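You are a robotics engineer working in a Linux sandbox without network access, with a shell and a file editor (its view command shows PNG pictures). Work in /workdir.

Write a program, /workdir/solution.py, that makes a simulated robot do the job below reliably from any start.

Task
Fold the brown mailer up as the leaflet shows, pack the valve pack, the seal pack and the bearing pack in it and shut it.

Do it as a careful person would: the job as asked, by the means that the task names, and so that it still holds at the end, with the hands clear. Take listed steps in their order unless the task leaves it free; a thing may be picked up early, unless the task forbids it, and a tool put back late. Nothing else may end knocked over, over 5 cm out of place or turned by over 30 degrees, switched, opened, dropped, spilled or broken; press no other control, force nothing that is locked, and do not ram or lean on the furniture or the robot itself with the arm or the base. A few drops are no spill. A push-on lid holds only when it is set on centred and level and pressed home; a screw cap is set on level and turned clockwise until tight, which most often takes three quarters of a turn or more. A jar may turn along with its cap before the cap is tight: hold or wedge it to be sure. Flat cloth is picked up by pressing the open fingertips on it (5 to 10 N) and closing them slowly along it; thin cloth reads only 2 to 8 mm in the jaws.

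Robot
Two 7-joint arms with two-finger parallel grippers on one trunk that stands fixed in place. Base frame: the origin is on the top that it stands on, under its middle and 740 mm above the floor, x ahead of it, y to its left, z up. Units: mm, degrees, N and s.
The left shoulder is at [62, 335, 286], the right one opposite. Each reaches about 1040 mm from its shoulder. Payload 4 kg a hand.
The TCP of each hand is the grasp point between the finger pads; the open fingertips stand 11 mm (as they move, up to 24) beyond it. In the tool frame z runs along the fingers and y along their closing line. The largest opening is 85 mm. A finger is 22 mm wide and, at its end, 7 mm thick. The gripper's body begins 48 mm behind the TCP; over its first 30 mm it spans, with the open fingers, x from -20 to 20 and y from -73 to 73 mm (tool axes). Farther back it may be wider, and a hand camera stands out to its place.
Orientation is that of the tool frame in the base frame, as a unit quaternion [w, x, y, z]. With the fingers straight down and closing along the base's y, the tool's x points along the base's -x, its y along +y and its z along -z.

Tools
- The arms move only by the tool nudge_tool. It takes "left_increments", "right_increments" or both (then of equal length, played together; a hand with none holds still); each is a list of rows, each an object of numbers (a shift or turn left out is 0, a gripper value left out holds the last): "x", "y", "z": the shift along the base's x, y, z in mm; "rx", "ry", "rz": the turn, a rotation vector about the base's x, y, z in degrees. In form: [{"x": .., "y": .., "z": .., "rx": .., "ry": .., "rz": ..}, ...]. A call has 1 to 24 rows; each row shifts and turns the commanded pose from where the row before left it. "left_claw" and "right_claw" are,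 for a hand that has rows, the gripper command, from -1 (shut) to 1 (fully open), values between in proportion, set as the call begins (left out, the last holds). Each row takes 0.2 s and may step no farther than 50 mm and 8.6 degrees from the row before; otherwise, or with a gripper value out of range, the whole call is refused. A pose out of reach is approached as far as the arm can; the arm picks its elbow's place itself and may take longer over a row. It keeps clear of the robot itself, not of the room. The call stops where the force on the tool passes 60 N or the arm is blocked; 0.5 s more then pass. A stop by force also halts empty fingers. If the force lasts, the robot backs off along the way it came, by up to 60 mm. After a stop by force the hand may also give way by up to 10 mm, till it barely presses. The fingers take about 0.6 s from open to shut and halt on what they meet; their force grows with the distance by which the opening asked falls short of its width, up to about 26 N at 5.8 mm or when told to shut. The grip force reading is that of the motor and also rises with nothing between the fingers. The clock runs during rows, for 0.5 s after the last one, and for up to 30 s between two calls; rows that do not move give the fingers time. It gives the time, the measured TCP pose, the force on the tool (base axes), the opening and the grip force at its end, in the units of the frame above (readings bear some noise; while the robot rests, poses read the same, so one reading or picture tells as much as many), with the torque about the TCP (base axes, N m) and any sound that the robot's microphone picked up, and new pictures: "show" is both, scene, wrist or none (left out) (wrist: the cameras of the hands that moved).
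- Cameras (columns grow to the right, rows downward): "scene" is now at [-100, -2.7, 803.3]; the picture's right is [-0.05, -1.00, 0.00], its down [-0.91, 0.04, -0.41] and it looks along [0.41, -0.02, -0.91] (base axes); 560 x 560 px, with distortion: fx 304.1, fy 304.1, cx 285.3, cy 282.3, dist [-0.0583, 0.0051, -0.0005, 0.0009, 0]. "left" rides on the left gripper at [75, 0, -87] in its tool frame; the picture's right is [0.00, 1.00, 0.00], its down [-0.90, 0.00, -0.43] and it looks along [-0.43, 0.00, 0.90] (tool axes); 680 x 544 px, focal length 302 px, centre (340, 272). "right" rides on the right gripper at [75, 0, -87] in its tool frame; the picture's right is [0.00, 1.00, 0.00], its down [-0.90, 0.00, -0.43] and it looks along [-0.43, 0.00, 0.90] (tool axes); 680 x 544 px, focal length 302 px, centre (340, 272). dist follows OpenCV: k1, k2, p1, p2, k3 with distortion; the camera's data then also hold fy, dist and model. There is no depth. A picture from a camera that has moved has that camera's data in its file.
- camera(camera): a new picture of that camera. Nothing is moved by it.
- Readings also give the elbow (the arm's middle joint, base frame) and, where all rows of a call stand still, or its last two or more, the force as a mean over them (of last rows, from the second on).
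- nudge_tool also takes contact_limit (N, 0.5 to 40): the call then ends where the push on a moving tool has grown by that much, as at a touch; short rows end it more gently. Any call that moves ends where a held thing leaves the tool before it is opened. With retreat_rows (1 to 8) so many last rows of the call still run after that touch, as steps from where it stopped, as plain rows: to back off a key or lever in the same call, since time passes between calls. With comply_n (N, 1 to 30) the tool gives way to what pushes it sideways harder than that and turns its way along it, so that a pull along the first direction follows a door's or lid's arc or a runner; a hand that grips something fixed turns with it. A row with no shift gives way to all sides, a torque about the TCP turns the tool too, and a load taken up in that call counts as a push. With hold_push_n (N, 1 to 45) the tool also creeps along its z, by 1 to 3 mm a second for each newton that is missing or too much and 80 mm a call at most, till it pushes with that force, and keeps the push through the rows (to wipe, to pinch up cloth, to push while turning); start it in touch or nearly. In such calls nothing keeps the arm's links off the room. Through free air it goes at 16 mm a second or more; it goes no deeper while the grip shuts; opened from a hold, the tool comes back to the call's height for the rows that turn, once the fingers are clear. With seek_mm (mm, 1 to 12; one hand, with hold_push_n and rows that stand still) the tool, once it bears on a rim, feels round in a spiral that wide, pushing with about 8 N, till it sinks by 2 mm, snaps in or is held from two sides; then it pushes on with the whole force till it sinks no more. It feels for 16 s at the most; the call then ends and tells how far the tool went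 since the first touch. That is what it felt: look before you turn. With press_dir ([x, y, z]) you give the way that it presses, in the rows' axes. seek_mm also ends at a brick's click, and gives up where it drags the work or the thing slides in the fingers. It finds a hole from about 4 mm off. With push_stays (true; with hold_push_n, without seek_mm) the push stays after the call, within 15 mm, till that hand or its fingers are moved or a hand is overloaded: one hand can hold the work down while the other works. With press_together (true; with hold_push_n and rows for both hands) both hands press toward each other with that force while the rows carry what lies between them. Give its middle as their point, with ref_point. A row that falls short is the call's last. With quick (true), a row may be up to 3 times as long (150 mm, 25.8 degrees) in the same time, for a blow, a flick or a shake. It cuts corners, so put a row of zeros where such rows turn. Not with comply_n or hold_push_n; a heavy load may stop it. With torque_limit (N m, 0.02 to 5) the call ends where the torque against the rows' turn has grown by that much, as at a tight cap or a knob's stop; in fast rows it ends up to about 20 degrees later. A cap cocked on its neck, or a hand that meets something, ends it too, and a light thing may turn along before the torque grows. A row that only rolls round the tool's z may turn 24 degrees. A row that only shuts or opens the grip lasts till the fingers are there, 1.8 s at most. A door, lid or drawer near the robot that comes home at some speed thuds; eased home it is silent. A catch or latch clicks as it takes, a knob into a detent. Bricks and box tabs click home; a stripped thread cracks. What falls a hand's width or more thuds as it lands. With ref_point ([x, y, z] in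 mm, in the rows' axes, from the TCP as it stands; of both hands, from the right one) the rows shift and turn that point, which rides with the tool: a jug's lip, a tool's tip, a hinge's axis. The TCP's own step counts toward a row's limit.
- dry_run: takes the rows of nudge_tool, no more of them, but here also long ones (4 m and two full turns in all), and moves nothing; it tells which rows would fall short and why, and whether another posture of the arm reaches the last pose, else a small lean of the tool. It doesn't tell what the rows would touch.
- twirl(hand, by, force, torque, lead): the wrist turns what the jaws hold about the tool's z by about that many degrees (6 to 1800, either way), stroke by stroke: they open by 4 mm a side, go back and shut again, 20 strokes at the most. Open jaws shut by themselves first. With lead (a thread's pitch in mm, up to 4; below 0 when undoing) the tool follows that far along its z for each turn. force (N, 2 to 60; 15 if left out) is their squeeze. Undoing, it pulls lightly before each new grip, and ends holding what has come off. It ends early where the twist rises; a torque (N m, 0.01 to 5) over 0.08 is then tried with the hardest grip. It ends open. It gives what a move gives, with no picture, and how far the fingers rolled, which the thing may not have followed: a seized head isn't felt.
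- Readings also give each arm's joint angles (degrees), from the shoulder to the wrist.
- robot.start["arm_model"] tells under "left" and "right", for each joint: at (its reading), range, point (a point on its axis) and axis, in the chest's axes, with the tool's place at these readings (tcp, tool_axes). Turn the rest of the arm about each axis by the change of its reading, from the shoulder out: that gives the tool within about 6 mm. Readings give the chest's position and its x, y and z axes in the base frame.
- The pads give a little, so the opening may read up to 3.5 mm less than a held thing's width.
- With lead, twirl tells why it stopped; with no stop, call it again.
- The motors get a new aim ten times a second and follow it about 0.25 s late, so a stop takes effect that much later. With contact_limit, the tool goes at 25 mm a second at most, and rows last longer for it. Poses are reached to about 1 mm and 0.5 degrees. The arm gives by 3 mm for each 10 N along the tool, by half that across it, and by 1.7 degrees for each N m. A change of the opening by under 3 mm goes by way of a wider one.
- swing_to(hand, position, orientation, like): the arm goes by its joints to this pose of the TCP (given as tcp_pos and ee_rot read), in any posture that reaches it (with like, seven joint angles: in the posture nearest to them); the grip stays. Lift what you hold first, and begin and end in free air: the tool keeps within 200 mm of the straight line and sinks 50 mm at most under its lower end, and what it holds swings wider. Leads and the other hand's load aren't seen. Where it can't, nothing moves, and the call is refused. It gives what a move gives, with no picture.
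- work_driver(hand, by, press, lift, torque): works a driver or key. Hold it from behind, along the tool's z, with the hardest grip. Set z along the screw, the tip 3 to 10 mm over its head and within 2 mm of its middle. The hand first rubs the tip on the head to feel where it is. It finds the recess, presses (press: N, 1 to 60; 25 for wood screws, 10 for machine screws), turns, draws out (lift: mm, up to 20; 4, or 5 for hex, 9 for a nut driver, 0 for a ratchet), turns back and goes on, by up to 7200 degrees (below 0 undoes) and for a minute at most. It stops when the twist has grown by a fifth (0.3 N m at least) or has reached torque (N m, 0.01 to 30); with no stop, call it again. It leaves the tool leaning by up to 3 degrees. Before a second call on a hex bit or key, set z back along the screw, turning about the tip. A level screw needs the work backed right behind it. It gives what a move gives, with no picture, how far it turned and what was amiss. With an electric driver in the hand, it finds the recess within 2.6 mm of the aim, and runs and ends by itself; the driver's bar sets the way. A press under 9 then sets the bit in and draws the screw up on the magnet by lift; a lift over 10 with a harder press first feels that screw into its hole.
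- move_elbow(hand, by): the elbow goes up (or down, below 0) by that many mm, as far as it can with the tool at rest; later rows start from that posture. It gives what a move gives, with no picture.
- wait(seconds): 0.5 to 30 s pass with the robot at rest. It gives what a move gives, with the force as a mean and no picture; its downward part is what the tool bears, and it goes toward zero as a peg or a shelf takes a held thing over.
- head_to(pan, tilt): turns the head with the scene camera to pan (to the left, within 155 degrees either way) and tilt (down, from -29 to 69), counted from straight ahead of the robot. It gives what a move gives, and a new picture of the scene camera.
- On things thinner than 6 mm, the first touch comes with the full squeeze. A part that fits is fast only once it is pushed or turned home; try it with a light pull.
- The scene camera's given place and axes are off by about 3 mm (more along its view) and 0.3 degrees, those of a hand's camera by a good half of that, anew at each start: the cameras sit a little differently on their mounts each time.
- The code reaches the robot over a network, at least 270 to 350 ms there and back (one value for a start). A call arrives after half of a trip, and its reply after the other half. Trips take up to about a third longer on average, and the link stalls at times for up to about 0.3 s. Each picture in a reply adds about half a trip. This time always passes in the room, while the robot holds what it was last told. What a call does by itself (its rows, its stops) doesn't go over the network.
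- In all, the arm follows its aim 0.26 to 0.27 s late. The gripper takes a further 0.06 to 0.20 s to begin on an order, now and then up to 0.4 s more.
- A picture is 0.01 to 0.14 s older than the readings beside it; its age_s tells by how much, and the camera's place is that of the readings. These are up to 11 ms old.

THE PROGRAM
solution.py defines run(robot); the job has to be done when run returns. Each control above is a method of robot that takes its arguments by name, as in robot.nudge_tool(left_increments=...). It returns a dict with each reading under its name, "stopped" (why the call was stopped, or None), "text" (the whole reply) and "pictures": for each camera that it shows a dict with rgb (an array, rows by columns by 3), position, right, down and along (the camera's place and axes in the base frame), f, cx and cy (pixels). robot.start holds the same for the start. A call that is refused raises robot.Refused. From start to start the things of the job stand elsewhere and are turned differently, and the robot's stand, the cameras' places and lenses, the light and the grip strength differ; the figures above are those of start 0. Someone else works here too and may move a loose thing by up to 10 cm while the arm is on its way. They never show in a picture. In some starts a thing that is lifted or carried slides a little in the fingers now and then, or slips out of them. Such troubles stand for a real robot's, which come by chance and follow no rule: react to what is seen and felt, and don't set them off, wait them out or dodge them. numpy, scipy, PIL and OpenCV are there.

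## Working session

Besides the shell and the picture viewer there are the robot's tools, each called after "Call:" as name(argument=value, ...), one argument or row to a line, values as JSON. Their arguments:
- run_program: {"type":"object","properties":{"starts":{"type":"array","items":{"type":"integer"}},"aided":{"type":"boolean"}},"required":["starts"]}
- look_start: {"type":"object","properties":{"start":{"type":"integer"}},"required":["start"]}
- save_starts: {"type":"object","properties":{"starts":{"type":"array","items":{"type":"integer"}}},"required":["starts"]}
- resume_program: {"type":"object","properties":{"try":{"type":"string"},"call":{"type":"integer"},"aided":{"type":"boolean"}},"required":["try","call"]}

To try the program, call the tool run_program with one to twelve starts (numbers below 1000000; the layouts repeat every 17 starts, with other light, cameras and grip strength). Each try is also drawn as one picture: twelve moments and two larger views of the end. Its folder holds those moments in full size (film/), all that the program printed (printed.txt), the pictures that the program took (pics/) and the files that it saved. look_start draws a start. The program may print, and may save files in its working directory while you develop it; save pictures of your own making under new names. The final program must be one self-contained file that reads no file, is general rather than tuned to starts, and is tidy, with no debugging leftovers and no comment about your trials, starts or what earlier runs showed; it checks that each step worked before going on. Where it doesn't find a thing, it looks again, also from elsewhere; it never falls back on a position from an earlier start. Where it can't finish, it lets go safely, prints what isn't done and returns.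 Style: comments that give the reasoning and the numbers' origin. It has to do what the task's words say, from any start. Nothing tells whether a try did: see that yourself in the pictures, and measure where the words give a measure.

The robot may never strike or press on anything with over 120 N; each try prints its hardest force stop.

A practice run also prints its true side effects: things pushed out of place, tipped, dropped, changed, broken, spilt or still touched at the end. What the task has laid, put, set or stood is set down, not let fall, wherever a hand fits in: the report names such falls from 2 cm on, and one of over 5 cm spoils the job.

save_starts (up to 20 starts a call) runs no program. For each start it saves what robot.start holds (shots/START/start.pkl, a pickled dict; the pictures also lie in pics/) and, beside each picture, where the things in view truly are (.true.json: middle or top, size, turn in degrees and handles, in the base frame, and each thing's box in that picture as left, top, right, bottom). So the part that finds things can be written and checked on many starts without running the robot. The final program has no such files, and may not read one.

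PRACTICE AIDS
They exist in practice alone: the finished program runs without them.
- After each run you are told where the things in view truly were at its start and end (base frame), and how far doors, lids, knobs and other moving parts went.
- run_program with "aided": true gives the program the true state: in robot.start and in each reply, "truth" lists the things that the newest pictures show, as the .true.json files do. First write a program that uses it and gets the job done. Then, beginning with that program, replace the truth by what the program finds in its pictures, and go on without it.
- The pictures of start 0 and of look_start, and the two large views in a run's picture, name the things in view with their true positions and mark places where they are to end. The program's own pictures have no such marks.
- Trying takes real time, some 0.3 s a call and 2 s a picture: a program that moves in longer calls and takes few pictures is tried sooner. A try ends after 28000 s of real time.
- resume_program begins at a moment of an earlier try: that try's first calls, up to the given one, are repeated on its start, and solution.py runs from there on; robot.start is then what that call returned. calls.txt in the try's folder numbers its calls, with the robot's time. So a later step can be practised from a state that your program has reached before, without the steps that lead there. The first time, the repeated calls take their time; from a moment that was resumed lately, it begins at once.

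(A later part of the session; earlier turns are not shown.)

Call:
run_program(
  starts=[172,173,174,175,176,178,179,180,181,183,185,186],
)

```text
start 172: the program ran to its end; ended at 884 s after 493 calls; force stops 0; side effects: none; picture: runs/065_start172/film.png
truly, at the start (base frame, mm): brown mailer middle [258.0, -68.0, 2.0], turned 55.0 degrees; valve pack middle [274.0, -342.0, 10.0], turned -24.0 degrees; brown mailer inside top [255.0, -65.0, 3.0], turned 55.0 degrees; seal pack middle [16.0, -231.0, 9.0], turned -80.0 degrees; bearing pack middle [165.0, 264.0, 9.0], turned 178.0 degrees; brown mailer right front ear middle [415.0, -12.0, 2.0], turned to -0.0 degrees (shut 90.0, open 0.0); brown mailer right inner wall middle [378.0, 104.0, 2.0], turned to 0.0 degrees (shut 90.0, open 0.0); brown mailer right wall top middle [358.0, 76.0, 2.0], turned to 0.0 degrees (shut 90.0, open 0.0); brown mailer right outer wall middle [338.0, 48.0, 2.0], turned to 0.0 degrees (shut 90.0, open 0.0); brown mailer front wall middle [339.0, -123.0, 2.0], turned to 0.0 degrees (shut 90.0, open 0.0); brown mailer right back ear middle [256.0, 98.0, 2.0], turned to 0.0 degrees (shut 90.0, open 0.0)
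truly, at the end (base frame, mm): brown mailer middle [338.0, 4.0, 2.0], turned 91.0 degrees; brown mailer right wall top middle [336.0, 109.0, 64.0], turned to 92.1 degrees (shut 90.0, open 0.0); brown mailer left wall top middle [341.0, -101.0, 64.0], turned to 92.2 degrees (shut 90.0, open 0.0); brown mailer left front ear middle [377.0, -100.0, 31.0], turned to 89.6 degrees (shut 90.0, open 0.0); brown mailer right outer wall middle [336.0, 113.0, 33.0], turned to 89.6 degrees (shut 90.0, open 0.0); brown mailer left outer wall middle [341.0, -104.0, 33.0], turned to 89.6 degrees (shut 90.0, open 0.0); brown mailer right inner wall middle [336.0, 105.0, 33.0], turned to 87.3 degrees (shut 90.0, open 0.0); brown mailer right lid wing middle [332.0, 99.0, 39.0], turned to 95.1 degrees (shut 90.0, open 0.0); brown mailer left inner wall middle [341.0, -97.0, 33.0], turned to 87.1 degrees (shut 90.0, open 0.0); brown mailer left lid wing middle [336.0, -90.0, 39.0], turned to 97.4 degrees (shut 90.0, open 0.0); brown mailer right back ear middle [297.0, 108.0, 33.0], turned to 89.6 degrees (shut 90.0, open 0.0); brown mailer lid middle [333.0, 4.0, 62.0], turned to 95.3 degrees (shut 90.0, open 0.0); brown mailer front wall middle [404.0, 6.0, 33.0], turned to 90.8 degrees (shut 90.0, open 0.0); brown mailer tuck flap middle [400.0, 6.0, 32.0], turned to 83.9 degrees (shut 90.0, open 0.0); brown mailer back wall middle [270.0, 2.0, 33.0], turned to 86.7 degrees (shut 90.0, open 0.0)
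truly, parts that move: brown mailer right front ear turns from 90 (shut) to 0 (open) degrees: -0 at the start, -3.6 to 144 on the way, 89.6 at the end; brown mailer right inner wall turns from 90 (shut) to 0 (open) degrees: 0 at the start, 0 to 139.7 on the way, 87.3 at the end; brown mailer right wall top turns from 90 (shut) to 0 (open) degrees: 0 at the start, -1.5 to 94.5 on the way, 92.1 at the end; brown mailer right outer wall turns from 90 (shut) to 0 (open) degrees: 0 at the start, -1.7 to 94.6 on the way, 89.6 at the end; brown mailer front wall turns from 90 (shut) to 0 (open) degrees: 0 at the start, -38.5 to 136.4 on the way, 90.8 at the end; brown mailer right back ear turns from 90 (shut) to 0 (open) degrees: 0 at the start, -0.7 to 150.8 on the way, 89.6 at the end; brown mailer left front ear turns from 90 (shut) to 0 (open) degrees: -0 at the start, -3.6 to 144.6 on the way, 89.6 at the end; brown mailer left outer wall turns from 90 (shut) to 0 (open) degrees: 0 at the start, -1.6 to 95.9 on the way, 89.6 at the end
fold_wing_-1 bend_tuck_folding push_lid shut shut !!(stopped in row 2 (left hand): the force on the too)@476 shut stand_back [493 883s] cpu 81

start 173: the program ran to its end; ended at 892 s after 471 calls; force stops 0; side effects: none; picture: runs/065_start173/film.png
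truly, at the start (base frame, mm): brown mailer middle [221.0, 333.0, 2.0], turned 111.0 degrees; valve pack middle [210.0, -64.0, 10.0], turned 154.0 degrees; brown mailer inside top [218.0, 331.0, 3.0], turned 111.0 degrees; seal pack middle [130.0, 55.0, 9.0], turned 161.0 degrees; bearing pack middle [66.0, 654.0, 9.0], turned 27.0 degrees; brown mailer left inner wall middle [297.0, 138.0, 2.0], turned to 0.0 degrees (shut 90.0, open 0.0); brown mailer left wall top middle [285.0, 170.0, 2.0], turned to 0.0 degrees (shut 90.0, open 0.0); brown mailer right front ear middle [262.0, 493.0, 2.0], turned to -0.0 degrees (shut 90.0, open 0.0); brown mailer left outer wall middle [272.0, 202.0, 2.0], turned to 0.0 degrees (shut 90.0, open 0.0); brown mailer front wall middle [312.0, 368.0, 2.0], turned to 0.0 degrees (shut 90.0, open 0.0); brown mailer left front ear middle [360.0, 242.0, 2.0], turned to -0.0 degrees (shut 90.0, open 0.0); brown mailer left back ear middle [180.0, 172.0, 2.0], turned to 0.0 degrees (shut 90.0, open 0.0); brown mailer left lid wing middle [83.0, 149.0, 2.0], turned to 0.0 degrees (shut 90.0, open 0.0)
truly, at the end (base frame, mm): brown mailer right wall top middle [337.0, 106.0, 64.0], turned to 92.1 degrees (shut 90.0, open 0.0); brown mailer left wall top middle [338.0, -104.0, 64.0], turned to 92.1 degrees (shut 90.0, open 0.0); brown mailer left front ear middle [374.0, -104.0, 31.0], turned to 89.6 degrees (shut 90.0, open 0.0); brown mailer right outer wall middle [337.0, 109.0, 33.0], turned to 89.6 degrees (shut 90.0, open 0.0); brown mailer right inner wall middle [337.0, 102.0, 33.0], turned to 87.3 degrees (shut 90.0, open 0.0); brown mailer right lid wing middle [334.0, 95.0, 39.0], turned to 97.0 degrees (shut 90.0,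 open 0.0); brown mailer left outer wall middle [338.0, -108.0, 33.0], turned to 89.6 degrees (shut 90.0, open 0.0); brown mailer left inner wall middle [338.0, -101.0, 33.0], turned to 87.3 degrees (shut 90.0, open 0.0); brown mailer left lid wing middle [335.0, -93.0, 39.0], turned to 98.2 degrees (shut 90.0, open 0.0); brown mailer right back ear middle [299.0, 106.0, 33.0], turned to 89.6 degrees (shut 90.0, open 0.0); brown mailer lid middle [334.0, 1.0, 62.0], turned to 94.2 degrees (shut 90.0, open 0.0); brown mailer front wall middle [404.0, 1.0, 33.0], turned to 90.8 degrees (shut 90.0, open 0.0); brown mailer tuck flap middle [400.0, 1.0, 32.0], turned to 85.1 degrees (shut 90.0, open 0.0); brown mailer back wall middle [270.0, 0.0, 33.0], turned to 87.8 degrees (shut 90.0, open 0.0)
truly, parts that move: brown mailer left inner wall turns from 90 (shut) to 0 (open) degrees: 0 at the start, 0 to 137.9 on the way, 87.3 at the end; brown mailer left wall top turns from 90 (shut) to 0 (open) degrees: 0 at the start, -1.5 to 93.8 on the way, 92.1 at the end; brown mailer right front ear turns from 90 (shut) to 0 (open) degrees: -0 at the start, -3.9 to 139.6 on the way, 89.6 at the end; brown mailer left outer wall turns from 90 (shut) to 0 (open) degrees: 0 at the start, -1.9 to 94.9 on the way, 89.6 at the end; brown mailer front wall turns from 90 (shut) to 0 (open) degrees: 0 at the start, -37.8 to 136.5 on the way, 90.8 at the end; brown mailer left front ear turns from 90 (shut) to 0 (open) degrees: -0 at the start, -3.9 to 146.8 on the way, 89.6 at the end; brown mailer left back ear turns from 90 (shut) to 0 (open) degrees: 0 at the start, 0 to 148.7 on the way, 90 at the end; brown mailer left lid wing turns from 90 (shut) to 0 (open) degrees: 0 at the start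, -0.9 to 165 on the way, 98.2 at the end
carry_seal_berths carry_bearing_berths fold_wing_1 fold_wing_-1 bend_tuck_folding push_lid shut stand_back [471 892s] cpu 72

start 174: the program ran to its end; ended at 886 s after 501 calls; force stops 0; side effects: none; picture: runs/065_start174/film.png
truly, at the start (base frame, mm): brown mailer middle [187.0, 92.0, 2.0], turned 100.0 degrees; valve pack middle [141.0, -209.0, 10.0], turned -161.0 degrees; brown mailer inside top [183.0, 92.0, 3.0], turned 100.0 degrees; seal pack middle [201.0, -358.0, 9.0], turned -116.0 degrees; bearing pack middle [213.0, 423.0, 9.0], turned -112.0 degrees; brown mailer left front ear middle [305.0, -24.0, 2.0], turned to -0.0 degrees (shut 90.0, open 0.0); brown mailer left inner wall middle [222.0, -114.0, 2.0], turned to 0.0 degrees (shut 90.0, open 0.0); brown mailer left wall top middle [216.0, -80.0, 2.0], turned to 0.0 degrees (shut 90.0, open 0.0); brown mailer left outer wall middle [211.0, -46.0, 2.0], turned to 0.0 degrees (shut 90.0, open 0.0); brown mailer front wall middle [283.0, 109.0, 2.0], turned to 0.0 degrees (shut 90.0, open 0.0); brown mailer right front ear middle [260.0, 241.0, 2.0], turned to -0.0 degrees (shut 90.0, open 0.0); brown mailer left back ear middle [114.0, -57.0, 2.0], turned to 0.0 degrees (shut 90.0, open 0.0); brown mailer right outer wall middle [163.0, 230.0, 2.0], turned to 0.0 degrees (shut 90.0, open 0.0); brown mailer right wall top middle [158.0, 265.0, 2.0], turned to 0.0 degrees (shut 90.0, open 0.0); brown mailer right inner wall middle [152.0, 298.0, 2.0], turned to 0.0 degrees (shut 90.0, open 0.0)
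truly, at the end (base frame, mm): brown mailer middle [338.0, -5.0, 2.0], turned 89.0 degrees; brown mailer inside top [334.0, -5.0, 3.0], turned 89.0 degrees; brown mailer left wall top middle [336.0, -110.0, 64.0], turned to 91.6 degrees (shut 90.0, open 0.0); brown mailer right wall top middle [339.0, 100.0, 64.0], turned to 91.6 degrees (shut 90.0, open 0.0); brown mailer left outer wall middle [336.0, -113.0, 33.0], turned to 89.6 degrees (shut 90.0, open 0.0); brown mailer left lid wing middle [337.0, -99.0, 39.0], turned to 96.2 degrees (shut 90.0, open 0.0); brown mailer right outer wall middle [339.0, 104.0, 33.0], turned to 89.6 degrees (shut 90.0, open 0.0); brown mailer left inner wall middle [336.0, -106.0, 33.0], turned to 87.7 degrees (shut 90.0, open 0.0); brown mailer right lid wing middle [339.0, 90.0, 39.0], turned to 95.4 degrees (shut 90.0, open 0.0); brown mailer right inner wall middle [339.0, 97.0, 33.0], turned to 87.7 degrees (shut 90.0, open 0.0); brown mailer lid middle [337.0, -5.0, 62.0], turned to 90.8 degrees (shut 90.0, open 0.0); brown mailer front wall middle [405.0, -6.0, 33.0], turned to 89.1 degrees (shut 90.0, open 0.0); brown mailer tuck flap middle [402.0, -6.0, 32.0], turned to 88.8 degrees (shut 90.0, open 0.0); brown mailer back wall middle [272.0, -4.0, 33.0], turned to 91.2 degrees (shut 90.0, open 0.0)
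truly, parts that move: brown mailer left front ear turns from 90 (shut) to 0 (open) degrees: -0 at the start, -5.7 to 143.5 on the way, 89.6 at the end; brown mailer left inner wall turns from 90 (shut) to 0 (open) degrees: 0 at the start, 0 to 138.9 on the way, 87.7 at the end; brown mailer left wall top turns from 90 (shut) to 0 (open) degrees: 0 at the start, -1.6 to 93.8 on the way, 91.6 at the end; brown mailer left outer wall turns from 90 (shut) to 0 (open) degrees: 0 at the start, -1.8 to 95.9 on the way, 89.6 at the end; brown mailer front wall turns from 90 (shut) to 0 (open) degrees: 0 at the start, -39.4 to 137.6 on the way, 89.1 at the end; brown mailer right front ear turns from 90 (shut) to 0 (open) degrees: -0 at the start, -5.7 to 134.7 on the way, 90 at the end; brown mailer left back ear turns from 90 (shut) to 0 (open) degrees: 0 at the start, -0.8 to 153.9 on the way, 89.6 at the end; brown mailer right outer wall turns from 90 (shut) to 0 (open) degrees: 0 at the start, -1.8 to 96.1 on the way, 89.6 at the end
fold_wing_1 fold_wing_-1 bend_tuck_folding push_lid shut !!(stopped in row 2 (right hand): the force on the to)@480 shut stand_back [501 886s] cpu 74

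start 175: the program ran to its end; ended at 1022 s after 544 calls; force stops 0; side effects: none; picture: runs/065_start175/film.png
truly, at the start (base frame, mm): brown mailer middle [253.0, 398.0, 2.0], turned -160.0 degrees; valve pack middle [508.0, 626.0, 10.0], turned -87.0 degrees; brown mailer inside top [254.0, 394.0, 3.0], turned -160.0 degrees; seal pack middle [574.0, 382.0, 9.0], turned -91.0 degrees; bearing pack middle [90.0, 158.0, 9.0], turned 1.0 degrees; brown mailer left front ear middle [347.0, 535.0, 2.0], turned to -0.0 degrees (shut 90.0, open 0.0); brown mailer left inner wall middle [450.0, 469.0, 2.0], turned to 0.0 degrees (shut 90.0, open 0.0); brown mailer left wall top middle [417.0, 457.0, 2.0], turned to 0.0 degrees (shut 90.0, open 0.0); brown mailer left outer wall middle [385.0, 445.0, 2.0], turned to 0.0 degrees (shut 90.0, open 0.0); leaflet middle [526.0, 15.0, 133.0], turned -129.0 degrees; brown mailer left back ear middle [413.0, 353.0, 2.0], turned to 0.0 degrees (shut 90.0, open 0.0); brown mailer front wall middle [220.0, 490.0, 2.0], turned to 0.0 degrees (shut 90.0, open 0.0); brown mailer tuck flap middle [351.0, 128.0, 2.0], turned to -0.0 degrees (shut 90.0, open 0.0); brown mailer back wall middle [286.0, 306.0, 2.0], turned to -0.0 degrees (shut 90.0, open 0.0); brown mailer lid middle [319.0, 215.0, 2.0], turned to -0.0 degrees (shut 90.0, open 0.0); brown mailer left lid wing middle [433.0, 254.0, 2.0], turned to 0.0 degrees (shut 90.0, open 0.0)
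truly, at the end (base frame, mm): brown mailer middle [308.0, 244.0, 2.0], turned 66.0 degrees; brown mailer inside top [305.0, 246.0, 3.0], turned 66.0 degrees; brown mailer right wall top middle [351.0, 340.0, 64.0], turned to 92.3 degrees (shut 90.0, open 0.0); brown mailer front wall middle [369.0, 217.0, 33.0], turned to 90.2 degrees (shut 90.0, open 0.0); brown mailer lid middle [304.0, 246.0, 62.0], turned to 95.4 degrees (shut 90.0, open 0.0); brown mailer tuck flap middle [365.0, 219.0, 32.0], turned to 83.8 degrees (shut 90.0, open 0.0); leaflet middle [526.0, 15.0, 133.0], turned -129.0 degrees; brown mailer right lid wing middle [342.0, 333.0, 39.0], turned to 95.7 degrees (shut 90.0, open 0.0); brown mailer right inner wall middle [349.0, 337.0, 33.0], turned to 87.1 degrees (shut 90.0, open 0.0); brown mailer right outer wall middle [352.0, 344.0, 33.0], turned to 89.6 degrees (shut 90.0, open 0.0); brown mailer left wall top middle [266.0, 148.0, 64.0], turned to 91.6 degrees (shut 90.0, open 0.0); brown mailer left lid wing middle [267.0, 160.0, 39.0], turned to 98.2 degrees (shut 90.0, open 0.0); brown mailer left inner wall middle [268.0, 151.0, 33.0], turned to 87.8 degrees (shut 90.0, open 0.0); brown mailer back wall middle [246.0, 271.0, 33.0], turned to 86.7 degrees (shut 90.0, open 0.0); brown mailer left outer wall middle [265.0, 145.0, 33.0], turned to 89.6 degrees (shut 90.0, open 0.0)
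truly, parts that move: brown mailer left front ear turns from 90 (shut) to 0 (open) degrees: -0 at the start, -2.4 to 145.7 on the way, 89.6 at the end; brown mailer left inner wall turns from 90 (shut) to 0 (open) degrees: 0 at the start, 0 to 138.4 on the way, 87.8 at the end; brown mailer left wall top turns from 90 (shut) to 0 (open) degrees: 0 at the start, -1.5 to 93.7 on the way, 91.6 at the end; brown mailer left outer wall turns from 90 (shut) to 0 (open) degrees: 0 at the start, 0 to 95.6 on the way, 89.6 at the end; brown mailer left back ear turns from 90 (shut) to 0 (open) degrees: 0 at the start, 0 to 149.7 on the way, 89.6 at the end; brown mailer front wall turns from 90 (shut) to 0 (open) degrees: 0 at the start, -39.5 to 135.7 on the way, 90.2 at the end; brown mailer tuck flap turns from 90 (shut) to 0 (open) degrees: -0 at the start, -2.1 to 106.1 on the way, 83.8 at the end; brown mailer back wall turns from 90 (shut) to 0 (open) degrees: -0 at the start, -0 to 137.7 on the way, 86.7 at the end
carry_seal_berths carry_bearing_berths fold_wing_1 fold_wing_-1 bend_tuck_folding push_lid shut stand_back [544 1022s] cpu 110

start 176: the program ran to its end; ended at 1059 s after 560 calls; force stops 0; side effects: none; picture: runs/065_start176/film.png
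truly, at the start (base frame, mm): brown mailer middle [128.0, -138.0, 2.0], turned -92.0 degrees; valve pack middle [91.0, 211.0, 10.0], turned 97.0 degrees; brown mailer inside top [132.0, -139.0, 3.0], turned -92.0 degrees; seal pack middle [377.0, 52.0, 9.0], turned 171.0 degrees; bearing pack middle [250.0, -430.0, 9.0], turned 32.0 degrees; brown mailer left lid wing middle [328.0, -24.0, 2.0], turned to 0.0 degrees (shut 90.0, open 0.0); leaflet middle [572.0, -74.0, 133.0], turned -90.0 degrees; brown mailer tuck flap middle [415.0, -148.0, 2.0], turned to -0.0 degrees (shut 90.0, open 0.0); brown mailer lid middle [322.0, -145.0, 2.0], turned to -0.0 degrees (shut 90.0, open 0.0); brown mailer left back ear middle [229.0, -7.0, 2.0], turned to 0.0 degrees (shut 90.0, open 0.0); brown mailer back wall middle [226.0, -142.0, 2.0], turned to -0.0 degrees (shut 90.0, open 0.0); brown mailer right lid wing middle [320.0, -265.0, 2.0], turned to 0.0 degrees (shut 90.0, open 0.0); brown mailer left outer wall middle [133.0, 2.0, 2.0], turned to 0.0 degrees (shut 90.0, open 0.0); brown mailer left wall top middle [134.0, 36.0, 2.0], turned to 0.0 degrees (shut 90.0, open 0.0); brown mailer left inner wall middle [135.0, 71.0, 2.0], turned to 0.0 degrees (shut 90.0, open 0.0); brown mailer right back ear middle [220.0, -276.0, 2.0], turned to 0.0 degrees (shut 90.0, open 0.0)
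truly, at the end (base frame, mm): brown mailer middle [296.0, 3.0, 2.0], turned 89.0 degrees; leaflet middle [572.0, -74.0, 133.0], turned -90.0 degrees; brown mailer right wall top middle [298.0, 108.0, 64.0], turned to 92.2 degrees (shut 90.0, open 0.0); brown mailer left wall top middle [294.0, -103.0, 64.0], turned to 91.6 degrees (shut 90.0, open 0.0); brown mailer left front ear middle [332.0, -103.0, 33.0], turned to 89.6 degrees (shut 90.0, open 0.0); brown mailer right outer wall middle [298.0, 111.0, 33.0], turned to 89.6 degrees (shut 90.0, open 0.0); brown mailer right lid wing middle [296.0, 98.0, 39.0], turned to 95.0 degrees (shut 90.0, open 0.0); brown mailer right inner wall middle [298.0, 104.0, 33.0], turned to 87.2 degrees (shut 90.0, open 0.0); brown mailer left outer wall middle [294.0, -106.0, 33.0], turned to 89.6 degrees (shut 90.0, open 0.0); brown mailer left lid wing middle [293.0, -92.0, 39.0], turned to 96.5 degrees (shut 90.0, open 0.0); brown mailer left inner wall middle [294.0, -99.0, 33.0], turned to 87.7 degrees (shut 90.0, open 0.0); brown mailer front wall middle [364.0, 1.0, 33.0], turned to 88.2 degrees (shut 90.0, open 0.0); brown mailer tuck flap middle [359.0, 2.0, 32.0], turned to 86.8 degrees (shut 90.0, open 0.0); brown mailer lid middle [294.0, 3.0, 62.0], turned to 92.6 degrees (shut 90.0, open 0.0); brown mailer back wall middle [229.0, 4.0, 33.0], turned to 89.4 degrees (shut 90.0, open 0.0)
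truly, parts that move: brown mailer left lid wing turns from 90 (shut) to 0 (open) degrees: 0 at the start, -1.1 to 161.7 on the way, 96.5 at the end; brown mailer tuck flap turns from 90 (shut) to 0 (open) degrees: -0 at the start, -0 to 112.5 on the way, 86.8 at the end; brown mailer lid turns from 90 (shut) to 0 (open) degrees: -0 at the start, -20.2 to 92.6 on the way, 92.6 at the end; brown mailer left back ear turns from 90 (shut) to 0 (open) degrees: 0 at the start, 0 to 151 on the way, 89.6 at the end; brown mailer back wall turns from 90 (shut) to 0 (open) degrees: -0 at the start, -0.1 to 137.8 on the way, 89.4 at the end; brown mailer right lid wing turns from 90 (shut) to 0 (open) degrees: 0 at the start, -2.2 to 159.1 on the way, 95 at the end; brown mailer left outer wall turns from 90 (shut) to 0 (open) degrees: 0 at the start, -0.1 to 95.7 on the way, 89.6 at the end; brown mailer left wall top turns from 90 (shut) to 0 (open) degrees: 0 at the start, -1.3 to 93.9 on the way, 91.6 at the end
carry_seal_berths carry_bearing_berths fold_wing_1 fold_wing_-1 bend_tuck_folding push_lid shut stand_back [560 1059s] cpu 172

start 178: the program ran to its end; ended at 967 s after 519 calls; force stops 0; side effects: none; picture: runs/065_start178/film.png
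truly, at the start (base frame, mm): brown mailer middle [278.0, -13.0, 2.0], turned 74.0 degrees; valve pack middle [287.0, -349.0, 10.0], turned -115.0 degrees; brown mailer inside top [274.0, -12.0, 3.0], turned 74.0 degrees; seal pack middle [51.0, -211.0, 9.0], turned 180.0 degrees; bearing pack middle [319.0, 338.0, 9.0], turned -44.0 degrees; brown mailer left front ear middle [334.0, -169.0, 2.0], turned to -0.0 degrees (shut 90.0, open 0.0); brown mailer right front ear middle [407.0, 91.0, 2.0], turned to -0.0 degrees (shut 90.0, open 0.0); brown mailer left inner wall middle [221.0, -214.0, 2.0], turned to 0.0 degrees (shut 90.0, open 0.0); brown mailer left wall top middle [230.0, -181.0, 2.0], turned to 0.0 degrees (shut 90.0, open 0.0); brown mailer left outer wall middle [240.0, -148.0, 2.0], turned to 0.0 degrees (shut 90.0, open 0.0); brown mailer right wall top middle [325.0, 155.0, 2.0], turned to 0.0 degrees (shut 90.0, open 0.0); brown mailer front wall middle [372.0, -39.0, 2.0], turned to 0.0 degrees (shut 90.0, open 0.0); brown mailer right outer wall middle [316.0, 122.0, 2.0], turned to 0.0 degrees (shut 90.0, open 0.0); brown mailer right inner wall middle [334.0, 189.0, 2.0], turned to 0.0 degrees (shut 90.0, open 0.0); brown mailer right back ear middle [221.0, 143.0, 2.0], turned to 0.0 degrees (shut 90.0, open 0.0); brown mailer left back ear middle [148.0, -116.0, 2.0], turned to 0.0 degrees (shut 90.0, open 0.0)
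truly, at the end (base frame, mm): brown mailer middle [344.0, -2.0, 2.0], turned 90.0 degrees; brown mailer inside top [340.0, -2.0, 3.0], turned 90.0 degrees; brown mailer left wall top middle [343.0, -107.0, 65.0], turned to 90.7 degrees (shut 90.0, open 0.0); brown mailer right wall top middle [345.0, 103.0, 65.0], turned to 90.0 degrees (shut 90.0, open 0.0); brown mailer left front ear middle [382.0, -107.0, 34.0], turned to 89.6 degrees (shut 90.0, open 0.0); brown mailer left outer wall middle [343.0, -111.0, 33.0], turned to 89.6 degrees (shut 90.0, open 0.0); brown mailer left lid wing middle [343.0, -96.0, 39.0], turned to 96.7 degrees (shut 90.0, open 0.0); brown mailer right outer wall middle [345.0, 107.0, 33.0], turned to 89.6 degrees (shut 90.0, open 0.0); brown mailer left inner wall middle [343.0, -103.0, 33.0], turned to 88.6 degrees (shut 90.0, open 0.0); brown mailer right lid wing middle [345.0, 93.0, 39.0], turned to 94.9 degrees (shut 90.0, open 0.0); brown mailer right inner wall middle [345.0, 99.0, 34.0], turned to 89.4 degrees (shut 90.0, open 0.0); brown mailer lid middle [343.0, -2.0, 62.0], turned to 91.1 degrees (shut 90.0, open 0.0); brown mailer front wall middle [412.0, -3.0, 33.0], turned to 86.5 degrees (shut 90.0, open 0.0); brown mailer tuck flap middle [408.0, -3.0, 32.0], turned to 88.4 degrees (shut 90.0, open 0.0); brown mailer back wall middle [278.0, -1.0, 33.0], turned to 90.9 degrees (shut 90.0, open 0.0)
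truly, parts that move: brown mailer left front ear turns from 90 (shut) to 0 (open) degrees: -0 at the start, -3 to 145.2 on the way, 89.6 at the end; brown mailer right front ear turns from 90 (shut) to 0 (open) degrees: -0 at the start, -3 to 142.4 on the way, 90 at the end; brown mailer left inner wall turns from 90 (shut) to 0 (open) degrees: 0 at the start, 0 to 140.4 on the way, 88.6 at the end; brown mailer left wall top turns from 90 (shut) to 0 (open) degrees: 0 at the start, -1.4 to 93.9 on the way, 90.7 at the end; brown mailer left outer wall turns from 90 (shut) to 0 (open) degrees: 0 at the start, -1.6 to 96.3 on the way, 89.6 at the end; brown mailer right wall top turns from 90 (shut) to 0 (open) degrees: 0 at the start, -1.4 to 91.3 on the way, 90 at the end; brown mailer front wall turns from 90 (shut) to 0 (open) degrees: 0 at the start, -38.7 to 136 on the way, 86.5 at the end; brown mailer right outer wall turns from 90 (shut) to 0 (open) degrees: 0 at the start, -1.6 to 94.9 on the way, 89.6 at the end
carry_seal_berths carry_bearing_berths fold_wing_1 fold_wing_-1 bend_tuck_folding push_lid shut stand_back [519 967s] cpu 80

start 179: the program ran to its end; ended at 885 s after 486 calls; force stops 0; side effects: none; picture: runs/065_start179/film.png
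truly, at the start (base frame, mm): brown mailer middle [157.0, -6.0, 2.0], turned 109.0 degrees; valve pack middle [289.0, -363.0, 10.0], turned 142.0 degrees; brown mailer inside top [153.0, -7.0, 3.0], turned 109.0 degrees; seal pack middle [184.0, -382.0, 9.0], turned 93.0 degrees; bearing pack middle [291.0, 244.0, 9.0], turned -39.0 degrees; brown mailer left front ear middle [293.0, -101.0, 2.0], turned to -0.0 degrees (shut 90.0, open 0.0); brown mailer front wall middle [249.0, 27.0, 2.0], turned to 0.0 degrees (shut 90.0, open 0.0)
truly, at the end (base frame, mm): brown mailer middle [340.0, -1.0, 2.0], turned 92.0 degrees; brown mailer left wall top middle [344.0, -106.0, 64.0], turned to 91.8 degrees (shut 90.0, open 0.0); brown mailer right wall top middle [337.0, 104.0, 64.0], turned to 91.4 degrees (shut 90.0, open 0.0); brown mailer left front ear middle [380.0, -105.0, 31.0], turned to 89.6 degrees (shut 90.0, open 0.0); brown mailer right front ear middle [373.0, 105.0, 31.0], turned to 89.6 degrees (shut 90.0, open 0.0); brown mailer left outer wall middle [344.0, -109.0, 33.0], turned to 89.6 degrees (shut 90.0, open 0.0); brown mailer left lid wing middle [340.0, -96.0, 39.0], turned to 95.5 degrees (shut 90.0, open 0.0); brown mailer left inner wall middle [344.0, -102.0, 33.0], turned to 87.5 degrees (shut 90.0, open 0.0); brown mailer right outer wall middle [337.0, 108.0, 33.0], turned to 89.6 degrees (shut 90.0, open 0.0); brown mailer right inner wall middle [337.0, 101.0, 33.0], turned to 88.0 degrees (shut 90.0, open 0.0); brown mailer right lid wing middle [334.0, 94.0, 39.0], turned to 95.4 degrees (shut 90.0, open 0.0); brown mailer right back ear middle [299.0, 103.0, 33.0], turned to 89.6 degrees (shut 90.0, open 0.0); brown mailer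 lid middle [336.0, -1.0, 62.0], turned to 94.6 degrees (shut 90.0, open 0.0); brown mailer front wall middle [406.0, 1.0, 33.0], turned to 90.8 degrees (shut 90.0, open 0.0); brown mailer tuck flap middle [402.0, 1.0, 32.0], turned to 84.7 degrees (shut 90.0, open 0.0); brown mailer back wall middle [273.0, -3.0, 33.0], turned to 87.4 degrees (shut 90.0, open 0.0)
truly, parts that move: brown mailer left front ear turns from 90 (shut) to 0 (open) degrees: -0 at the start, -5.5 to 143.2 on the way, 89.6 at the end; brown mailer front wall turns from 90 (shut) to 0 (open) degrees: 0 at the start, -40.7 to 137.5 on the way, 90.8 at the end; brown mailer left inner wall turns from 90 (shut) to 0 (open) degrees: 0 at the start, 0 to 137.1 on the way, 87.5 at the end; brown mailer left wall top turns from 90 (shut) to 0 (open) degrees: 0 at the start, -1.4 to 93.5 on the way, 91.8 at the end; brown mailer right front ear turns from 90 (shut) to 0 (open) degrees: -0 at the start, -5.5 to 135.2 on the way, 89.6 at the end; brown mailer left outer wall turns from 90 (shut) to 0 (open) degrees: 0 at the start, -2 to 93.9 on the way, 89.6 at the end; brown mailer left back ear turns from 90 (shut) to 0 (open) degrees: 0 at the start, -0.8 to 148.8 on the way, 90 at the end; brown mailer right outer wall turns from 90 (shut) to 0 (open) degrees: 0 at the start, -1.9 to 95.6 on the way, 89.6 at the end
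carry_seal_berths carry_bearing_berths fold_wing_1 fold_wing_-1 bend_tuck_folding push_lid shut stand_back [486 884s] cpu 72

start 180: the program ran to its end; ended at 934 s after 505 calls; force stops 0; side effects: none; picture: runs/065_start180/film.png
truly, at the start (base frame, mm): brown mailer middle [185.0, -153.0, 2.0], turned -85.0 degrees; valve pack middle [43.0, 184.0, 10.0], turned -47.0 degrees; brown mailer inside top [189.0, -153.0, 3.0], turned -85.0 degrees; seal pack middle [245.0, 156.0, 9.0], turned 175.0 degrees; bearing pack middle [254.0, -447.0, 9.0], turned -15.0 degrees; brown mailer left lid wing middle [370.0, -16.0, 2.0], turned to 0.0 degrees (shut 90.0, open 0.0); brown mailer left back ear middle [270.0, -11.0, 2.0], turned to 0.0 degrees (shut 90.0, open 0.0); brown mailer lid middle [379.0, -136.0, 2.0], turned to -0.0 degrees (shut 90.0, open 0.0); brown mailer tuck flap middle [472.0, -128.0, 2.0], turned to -0.0 degrees (shut 90.0, open 0.0); brown mailer back wall middle [283.0, -145.0, 2.0], turned to -0.0 degrees (shut 90.0, open 0.0); brown mailer left outer wall middle [173.0, -14.0, 2.0], turned to 0.0 degrees (shut 90.0, open 0.0); brown mailer left wall top middle [170.0, 21.0, 2.0], turned to 0.0 degrees (shut 90.0, open 0.0); brown mailer left inner wall middle [167.0, 55.0, 2.0], turned to 0.0 degrees (shut 90.0, open 0.0); leaflet middle [602.0, -231.0, 133.0], turned -93.0 degrees; brown mailer right lid wing middle [391.0, -256.0, 2.0], turned to 0.0 degrees (shut 90.0, open 0.0); brown mailer right back ear middle [294.0, -279.0, 2.0], turned to 0.0 degrees (shut 90.0, open 0.0)
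truly, at the end (base frame, mm): brown mailer middle [339.0, 5.0, 2.0], turned 89.0 degrees; leaflet middle [602.0, -231.0, 133.0], turned -93.0 degrees; brown mailer right wall top middle [340.0, 110.0, 64.0], turned to 92.3 degrees (shut 90.0, open 0.0); brown mailer left wall top middle [338.0, -100.0, 64.0], turned to 92.1 degrees (shut 90.0, open 0.0); brown mailer left front ear middle [374.0, -100.0, 31.0], turned to 89.6 degrees (shut 90.0, open 0.0); brown mailer right outer wall middle [340.0, 114.0, 33.0], turned to 89.6 degrees (shut 90.0, open 0.0); brown mailer right inner wall middle [340.0, 106.0, 33.0], turned to 87.0 degrees (shut 90.0, open 0.0); brown mailer right lid wing middle [335.0, 100.0, 39.0], turned to 96.2 degrees (shut 90.0, open 0.0); brown mailer left outer wall middle [338.0, -104.0, 33.0], turned to 89.6 degrees (shut 90.0, open 0.0); brown mailer left inner wall middle [338.0, -96.0, 33.0], turned to 87.3 degrees (shut 90.0, open 0.0); brown mailer left lid wing middle [334.0, -88.0, 39.0], turned to 98.4 degrees (shut 90.0, open 0.0); brown mailer right back ear middle [302.0, 111.0, 34.0], turned to 89.6 degrees (shut 90.0, open 0.0); brown mailer lid middle [334.0, 5.0, 62.0], turned to 95.7 degrees (shut 90.0, open 0.0); brown mailer front wall middle [405.0, 4.0, 33.0], turned to 90.9 degrees (shut 90.0, open 0.0); brown mailer tuck flap middle [400.0, 4.0, 32.0], turned to 83.5 degrees (shut 90.0, open 0.0); brown mailer back wall middle [271.0, 6.0, 33.0], turned to 86.3 degrees (shut 90.0, open 0.0)
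truly, parts that move: brown mailer left lid wing turns from 90 (shut) to 0 (open) degrees: 0 at the start, -1.2 to 164.9 on the way, 98.4 at the end; brown mailer left back ear turns from 90 (shut) to 0 (open) degrees: 0 at the start, 0 to 151.8 on the way, 90 at the end; brown mailer lid turns from 90 (shut) to 0 (open) degrees: -0 at the start, -13 to 95.7 on the way, 95.7 at the end; brown mailer tuck flap turns from 90 (shut) to 0 (open) degrees: -0 at the start, -1.1 to 105.9 on the way, 83.5 at the end; brown mailer back wall turns from 90 (shut) to 0 (open) degrees: -0 at the start, -0 to 137.6 on the way, 86.3 at the end; brown mailer left outer wall turns from 90 (shut) to 0 (open) degrees: 0 at the start, 0 to 92.2 on the way, 89.6 at the end; brown mailer left wall top turns from 90 (shut) to 0 (open) degrees: 0 at the start, -1.5 to 93.7 on the way, 92.1 at the end; brown mailer left inner wall turns from 90 (shut) to 0 (open) degrees: 0 at the start, 0 to 139.4 on the way, 87.3 at the end
carry_seal_berths carry_bearing_berths fold_wing_1 fold_wing_-1 bend_tuck_folding push_lid shut stand_back [505 934s] cpu 115

start 181: the program ran to its end; ended at 1063 s after 572 calls; force stops 0; side effects: none; picture: runs/065_start181/film.png
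truly, at the start (base frame, mm): brown mailer middle [233.0, -239.0, 2.0], turned 81.0 degrees; valve pack middle [247.0, -588.0, 10.0], turned -51.0 degrees; brown mailer inside top [229.0, -238.0, 3.0], turned 81.0 degrees; seal pack middle [-7.0, -600.0, 9.0], turned 140.0 degrees; bearing pack middle [121.0, 103.0, 9.0], turned 162.0 degrees; brown mailer left front ear middle [307.0, -387.0, 2.0], turned to -0.0 degrees (shut 90.0, open 0.0); brown mailer right front ear middle [349.0, -121.0, 2.0], turned to -0.0 degrees (shut 90.0, open 0.0); brown mailer right inner wall middle [266.0, -32.0, 2.0], turned to 0.0 degrees (shut 90.0, open 0.0); brown mailer right wall top middle [260.0, -66.0, 2.0], turned to 0.0 degrees (shut 90.0, open 0.0); brown mailer right outer wall middle [255.0, -100.0, 2.0], turned to 0.0 degrees (shut 90.0, open 0.0); brown mailer left inner wall middle [200.0, -445.0, 2.0], turned to 0.0 degrees (shut 90.0, open 0.0); brown mailer front wall middle [329.0, -254.0, 2.0], turned to 0.0 degrees (shut 90.0, open 0.0); brown mailer left wall top middle [205.0, -411.0, 2.0], turned to 0.0 degrees (shut 90.0, open 0.0); brown mailer left outer wall middle [211.0, -377.0, 2.0], turned to 0.0 degrees (shut 90.0, open 0.0)
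truly, at the end (base frame, mm): brown mailer middle [336.0, -10.0, 2.0], turned 88.0 degrees; brown mailer inside top [332.0, -10.0, 3.0], turned 88.0 degrees; brown mailer left wall top middle [332.0, -115.0, 64.0], turned to 91.2 degrees (shut 90.0, open 0.0); brown mailer right wall top middle [341.0, 95.0, 64.0], turned to 91.3 degrees (shut 90.0, open 0.0); brown mailer left outer wall middle [332.0, -118.0, 33.0], turned to 89.6 degrees (shut 90.0, open 0.0); brown mailer left lid wing middle [330.0, -105.0, 39.0], turned to 92.7 degrees (shut 90.0, open 0.0); brown mailer left inner wall middle [332.0, -111.0, 33.0], turned to 88.2 degrees (shut 90.0, open 0.0); brown mailer right outer wall middle [341.0, 99.0, 33.0], turned to 89.6 degrees (shut 90.0, open 0.0); brown mailer right lid wing middle [337.0, 86.0, 39.0], turned to 93.1 degrees (shut 90.0, open 0.0); brown mailer right inner wall middle [341.0, 92.0, 33.0], turned to 88.1 degrees (shut 90.0, open 0.0); brown mailer lid middle [333.0, -10.0, 62.0], turned to 94.1 degrees (shut 90.0, open 0.0); brown mailer front wall middle [403.0, -12.0, 33.0], turned to 90.8 degrees (shut 90.0, open 0.0); brown mailer tuck flap middle [399.0, -12.0, 32.0], turned to 85.2 degrees (shut 90.0, open 0.0); brown mailer back wall middle [269.0, -7.0, 33.0], turned to 87.9 degrees (shut 90.0, open 0.0)
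truly, parts that move: brown mailer left front ear turns from 90 (shut) to 0 (open) degrees: -0 at the start, -4.2 to 144.3 on the way, 89.6 at the end; brown mailer right front ear turns from 90 (shut) to 0 (open) degrees: -0 at the start, -4.2 to 139.1 on the way, 89.6 at the end; brown mailer right inner wall turns from 90 (shut) to 0 (open) degrees: 0 at the start, 0 to 135.5 on the way, 88.1 at the end; brown mailer right wall top turns from 90 (shut) to 0 (open) degrees: 0 at the start, -1.6 to 93 on the way, 91.3 at the end; brown mailer right outer wall turns from 90 (shut) to 0 (open) degrees: 0 at the start, -1.5 to 93.8 on the way, 89.6 at the end; brown mailer left inner wall turns from 90 (shut) to 0 (open) degrees: 0 at the start, 0 to 137.9 on the way, 88.2 at the end; brown mailer front wall turns from 90 (shut) to 0 (open) degrees: 0 at the start, -38.7 to 136.8 on the way, 90.8 at the end; brown mailer left wall top turns from 90 (shut) to 0 (open) degrees: 0 at the start, -1.3 to 93.8 on the way, 91.2 at the end
carry_seal_berths carry_bearing_berths fold_wing_1 fold_wing_-1 bend_tuck_folding push_lid shut stand_back [572 1062s] cpu 103

start 183: the program ran to its end; ended at 904 s after 484 calls; force stops 0; side effects: none; picture: runs/065_start183/film.png
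truly, at the start (base frame, mm): brown mailer middle [244.0, 449.0, 2.0], turned -147.0 degrees; valve pack middle [528.0, 603.0, 10.0], turned -179.0 degrees; brown mailer inside top [246.0, 446.0, 3.0], turned -147.0 degrees; seal pack middle [533.0, 455.0, 9.0], turned 157.0 degrees; bearing pack middle [167.0, 127.0, 9.0], turned -71.0 degrees; leaflet middle [591.0, 112.0, 133.0], turned -123.0 degrees; brown mailer tuck flap middle [399.0, 208.0, 2.0], turned to -0.0 degrees (shut 90.0, open 0.0); brown mailer left inner wall middle [420.0, 562.0, 2.0], turned to 0.0 degrees (shut 90.0, open 0.0); brown mailer left wall top middle [391.0, 544.0, 2.0], turned to 0.0 degrees (shut 90.0, open 0.0); brown mailer right lid wing middle [248.0, 219.0, 2.0], turned to 0.0 degrees (shut 90.0, open 0.0); brown mailer left outer wall middle [361.0, 525.0, 2.0], turned to 0.0 degrees (shut 90.0, open 0.0); brown mailer left front ear middle [305.0, 604.0, 2.0], turned to -0.0 degrees (shut 90.0, open 0.0); brown mailer lid middle [349.0, 286.0, 2.0], turned to -0.0 degrees (shut 90.0, open 0.0); brown mailer left back ear middle [409.0, 441.0, 2.0], turned to 0.0 degrees (shut 90.0, open 0.0); brown mailer front wall middle [191.0, 532.0, 2.0], turned to 0.0 degrees (shut 90.0, open 0.0); brown mailer right back ear middle [182.0, 295.0, 2.0], turned to 0.0 degrees (shut 90.0, open 0.0)
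truly, at the end (base frame, mm): brown mailer middle [337.0, 229.0, 2.0], turned 66.0 degrees; brown mailer right wall top middle [380.0, 325.0, 64.0], turned to 92.2 degrees (shut 90.0, open 0.0); brown mailer lid middle [337.0, 229.0, 62.0], turned to 90.8 degrees (shut 90.0, open 0.0); brown mailer front wall middle [398.0, 201.0, 33.0], turned to 88.5 degrees (shut 90.0, open 0.0); brown mailer right lid wing middle [376.0, 314.0, 39.0], turned to 96.6 degrees (shut 90.0, open 0.0); leaflet middle [591.0, 112.0, 133.0], turned -123.0 degrees; brown mailer right inner wall middle [379.0, 321.0, 33.0], turned to 87.2 degrees (shut 90.0, open 0.0); brown mailer right outer wall middle [381.0, 328.0, 33.0], turned to 89.6 degrees (shut 90.0, open 0.0); brown mailer left wall top middle [294.0, 133.0, 64.0], turned to 92.0 degrees (shut 90.0, open 0.0); brown mailer left lid wing middle [299.0, 143.0, 39.0], turned to 98.0 degrees (shut 90.0, open 0.0); brown mailer left front ear middle [328.0, 117.0, 33.0], turned to 89.6 degrees (shut 90.0, open 0.0); brown mailer back wall middle [277.0, 255.0, 33.0], turned to 91.2 degrees (shut 90.0, open 0.0); brown mailer left inner wall middle [296.0, 136.0, 33.0], turned to 87.4 degrees (shut 90.0, open 0.0); brown mailer left outer wall middle [293.0, 130.0, 33.0], turned to 89.6 degrees (shut 90.0, open 0.0)
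truly, parts that move: brown mailer tuck flap turns from 90 (shut) to 0 (open) degrees: -0 at the start, -0.7 to 112.2 on the way, 88.8 at the end; brown mailer left inner wall turns from 90 (shut) to 0 (open) degrees: 0 at the start, 0 to 140.2 on the way, 87.4 at the end; brown mailer left wall top turns from 90 (shut) to 0 (open) degrees: 0 at the start, -1.4 to 94.1 on the way, 92 at the end; brown mailer right lid wing turns from 90 (shut) to 0 (open) degrees: 0 at the start, -2 to 161.9 on the way, 96.6 at the end; brown mailer left outer wall turns from 90 (shut) to 0 (open) degrees: 0 at the start, 0 to 96.3 on the way, 89.6 at the end; brown mailer left front ear turns from 90 (shut) to 0 (open) degrees: -0 at the start, -5.7 to 148 on the way, 89.6 at the end; brown mailer lid turns from 90 (shut) to 0 (open) degrees: -0 at the start, -17 to 90.8 on the way, 90.8 at the end; brown mailer left back ear turns from 90 (shut) to 0 (open) degrees: 0 at the start, 0 to 152.6 on the way, 89.6 at the end
carry_seal_berths carry_bearing_berths fold_wing_1 fold_wing_-1 bend_tuck_folding push_lid shut stand_back [484 904s] cpu 88

start 185: the program ran to its end; ended at 951 s after 531 calls; force stops 0; side effects: none; picture: runs/065_start185/film.png
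truly, at the start (base frame, mm): brown mailer middle [289.0, 193.0, 2.0], turned 108.0 degrees; valve pack middle [64.0, -148.0, 10.0], turned 146.0 degrees; brown mailer inside top [285.0, 192.0, 3.0], turned 108.0 degrees; seal pack middle [316.0, -118.0, 9.0], turned -1.0 degrees; bearing pack middle [224.0, 497.0, 9.0], turned 122.0 degrees; brown mailer left wall top middle [343.0, 27.0, 2.0], turned to 0.0 degrees (shut 90.0, open 0.0); brown mailer left inner wall middle [353.0, -6.0, 2.0], turned to 0.0 degrees (shut 90.0, open 0.0); brown mailer left outer wall middle [332.0, 60.0, 2.0], turned to 0.0 degrees (shut 90.0, open 0.0); brown mailer left front ear middle [422.0, 95.0, 2.0], turned to -0.0 degrees (shut 90.0, open 0.0); brown mailer left back ear middle [238.0, 35.0, 2.0], turned to 0.0 degrees (shut 90.0, open 0.0); brown mailer front wall middle [382.0, 223.0, 2.0], turned to 0.0 degrees (shut 90.0, open 0.0); brown mailer back wall middle [196.0, 163.0, 2.0], turned to -0.0 degrees (shut 90.0, open 0.0); brown mailer left lid wing middle [139.0, 19.0, 2.0], turned to 0.0 degrees (shut 90.0, open 0.0); brown mailer right front ear middle [340.0, 351.0, 2.0], turned to -0.0 degrees (shut 90.0, open 0.0); brown mailer right inner wall middle [225.0, 393.0, 2.0], turned to 0.0 degrees (shut 90.0, open 0.0); brown mailer right wall top middle [235.0, 360.0, 2.0], turned to 0.0 degrees (shut 90.0, open 0.0)
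truly, at the end (base frame, mm): brown mailer middle [336.0, -3.0, 2.0], turned 92.0 degrees; brown mailer left wall top middle [339.0, -108.0, 64.0], turned to 92.1 degrees (shut 90.0, open 0.0); brown mailer right wall top middle [332.0, 102.0, 64.0], turned to 91.7 degrees (shut 90.0, open 0.0); brown mailer left front ear middle [376.0, -107.0, 31.0], turned to 89.6 degrees (shut 90.0, open 0.0); brown mailer right front ear middle [368.0, 103.0, 31.0], turned to 89.6 degrees (shut 90.0, open 0.0); brown mailer left outer wall middle [340.0, -111.0, 33.0], turned to 89.6 degrees (shut 90.0, open 0.0); brown mailer left inner wall middle [339.0, -104.0, 33.0], turned to 87.2 degrees (shut 90.0, open 0.0); brown mailer left lid wing middle [333.0, -98.0, 39.0], turned to 94.2 degrees (shut 90.0, open 0.0); brown mailer right outer wall middle [332.0, 106.0, 33.0], turned to 89.6 degrees (shut 90.0, open 0.0); brown mailer right inner wall middle [332.0, 98.0, 33.0], turned to 87.7 degrees (shut 90.0, open 0.0); brown mailer right lid wing middle [326.0, 92.0, 39.0], turned to 95.3 degrees (shut 90.0, open 0.0); brown mailer right back ear middle [293.0, 101.0, 34.0], turned to 89.5 degrees (shut 90.0, open 0.0); brown mailer lid middle [329.0, -3.0, 62.0], turned to 96.4 degrees (shut 90.0, open 0.0); brown mailer front wall middle [402.0, -1.0, 33.0], turned to 90.7 degrees (shut 90.0, open 0.0); brown mailer tuck flap middle [396.0, -1.0, 32.0], turned to 82.7 degrees (shut 90.0, open 0.0); brown mailer back wall middle [267.0, -5.0, 33.0], turned to 85.7 degrees (shut 90.0, open 0.0)
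truly, parts that move: brown mailer left wall top turns from 90 (shut) to 0 (open) degrees: 0 at the start, -1.2 to 94 on the way, 92.1 at the end; brown mailer left inner wall turns from 90 (shut) to 0 (open) degrees: 0 at the start, 0 to 137.4 on the way, 87.2 at the end; brown mailer left outer wall turns from 90 (shut) to 0 (open) degrees: 0 at the start, -1.7 to 94 on the way, 89.6 at the end; brown mailer left front ear turns from 90 (shut) to 0 (open) degrees: -0 at the start, -5 to 144.9 on the way, 89.6 at the end; brown mailer left back ear turns from 90 (shut) to 0 (open) degrees: 0 at the start, -0.7 to 150 on the way, 89.5 at the end; brown mailer front wall turns from 90 (shut) to 0 (open) degrees: 0 at the start, -38.5 to 137.2 on the way, 90.7 at the end; brown mailer back wall turns from 90 (shut) to 0 (open) degrees: -0 at the start, -0.4 to 137.4 on the way, 85.7 at the end; brown mailer left lid wing turns from 90 (shut) to 0 (open) degrees: 0 at the start, -1 to 157.8 on the way, 94.2 at the end
carry_seal_berths carry_bearing_berths fold_wing_1 fold_wing_-1 bend_tuck_folding push_lid shut stand_back [531 951s] cpu 78

start 186: the program ran to its end; ended at 1016 s after 541 calls; force stops 0; side effects: none; picture: runs/065_start186/film.png
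truly, at the start (base frame, mm): brown mailer middle [249.0, -282.0, 2.0], turned 110.0 degrees; valve pack middle [200.0, -694.0, 10.0], turned 46.0 degrees; brown mailer inside top [245.0, -284.0, 3.0], turned 110.0 degrees; seal pack middle [29.0, -637.0, 9.0], turned 75.0 degrees; bearing pack middle [257.0, 51.0, 9.0], turned 77.0 degrees; brown mailer right front ear middle [293.0, -122.0, 2.0], turned to -0.0 degrees (shut 90.0, open 0.0); brown mailer left inner wall middle [322.0, -478.0, 2.0], turned to 0.0 degrees (shut 90.0, open 0.0); brown mailer right wall top middle [188.0, -118.0, 2.0], turned to 0.0 degrees (shut 90.0, open 0.0); brown mailer right outer wall middle [200.0, -151.0, 2.0], turned to 0.0 degrees (shut 90.0, open 0.0); brown mailer front wall middle [341.0, -248.0, 2.0], turned to 0.0 degrees (shut 90.0, open 0.0); brown mailer right inner wall middle [176.0, -86.0, 2.0], turned to 0.0 degrees (shut 90.0, open 0.0); brown mailer left wall top middle [310.0, -446.0, 2.0], turned to 0.0 degrees (shut 90.0, open 0.0); brown mailer left front ear middle [386.0, -375.0, 2.0], turned to -0.0 degrees (shut 90.0, open 0.0); brown mailer left outer wall middle [298.0, -414.0, 2.0], turned to 0.0 degrees (shut 90.0, open 0.0); brown mailer left back ear middle [205.0, -442.0, 2.0], turned to 0.0 degrees (shut 90.0, open 0.0); brown mailer right back ear middle [111.0, -189.0, 2.0], turned to 0.0 degrees (shut 90.0, open 0.0)
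truly, at the end (base frame, mm): brown mailer middle [330.0, 15.0, 2.0], turned 91.0 degrees; brown mailer right wall top middle [327.0, 120.0, 65.0], turned to 90.6 degrees (shut 90.0, open 0.0); brown mailer right front ear middle [366.0, 121.0, 34.0], turned to 89.5 degrees (shut 90.0, open 0.0); brown mailer left wall top middle [332.0, -90.0, 64.0], turned to 92.2 degrees (shut 90.0, open 0.0); brown mailer right outer wall middle [327.0, 123.0, 33.0], turned to 89.5 degrees (shut 90.0, open 0.0); brown mailer left front ear middle [371.0, -89.0, 34.0], turned to 89.5 degrees (shut 90.0, open 0.0); brown mailer right inner wall middle [327.0, 116.0, 33.0], turned to 88.8 degrees (shut 90.0, open 0.0); brown mailer right lid wing middle [322.0, 110.0, 39.0], turned to 94.7 degrees (shut 90.0, open 0.0); brown mailer left outer wall middle [332.0, -94.0, 33.0], turned to 89.5 degrees (shut 90.0, open 0.0); brown mailer left inner wall middle [332.0, -87.0, 33.0], turned to 87.2 degrees (shut 90.0, open 0.0); brown mailer right back ear middle [288.0, 119.0, 34.0], turned to 89.5 degrees (shut 90.0, open 0.0); brown mailer lid middle [323.0, 15.0, 62.0], turned to 96.1 degrees (shut 90.0, open 0.0); brown mailer front wall middle [398.0, 16.0, 33.0], turned to 86.2 degrees (shut 90.0, open 0.0); brown mailer tuck flap middle [391.0, 16.0, 32.0], turned to 82.9 degrees (shut 90.0, open 0.0); brown mailer back wall middle [261.0, 13.0, 33.0], turned to 85.9 degrees (shut 90.0, open 0.0)
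truly, parts that move: brown mailer right front ear turns from 90 (shut) to 0 (open) degrees: -0 at the start, -4.5 to 136.9 on the way, 89.5 at the end; brown mailer left inner wall turns from 90 (shut) to 0 (open) degrees: 0 at the start, 0 to 139.2 on the way, 87.2 at the end; brown mailer right wall top turns from 90 (shut) to 0 (open) degrees: 0 at the start, -1.5 to 94.3 on the way, 90.6 at the end; brown mailer right outer wall turns from 90 (shut) to 0 (open) degrees: 0 at the start, -2 to 95.7 on the way, 89.5 at the end; brown mailer front wall turns from 90 (shut) to 0 (open) degrees: 0 at the start, -38.6 to 136.9 on the way, 86.2 at the end; brown mailer right inner wall turns from 90 (shut) to 0 (open) degrees: 0 at the start, 0 to 137.5 on the way, 88.8 at the end; brown mailer left wall top turns from 90 (shut) to 0 (open) degrees: 0 at the start, -1.1 to 94 on the way, 92.2 at the end; brown mailer left front ear turns from 90 (shut) to 0 (open) degrees: -0 at the start, -4.5 to 142.7 on the way, 89.5 at the end
carry_seal_berths carry_bearing_berths fold_wing_1 fold_wing_-1 bend_tuck_folding push_lid shut stand_back [541 1015s] cpu 76
```

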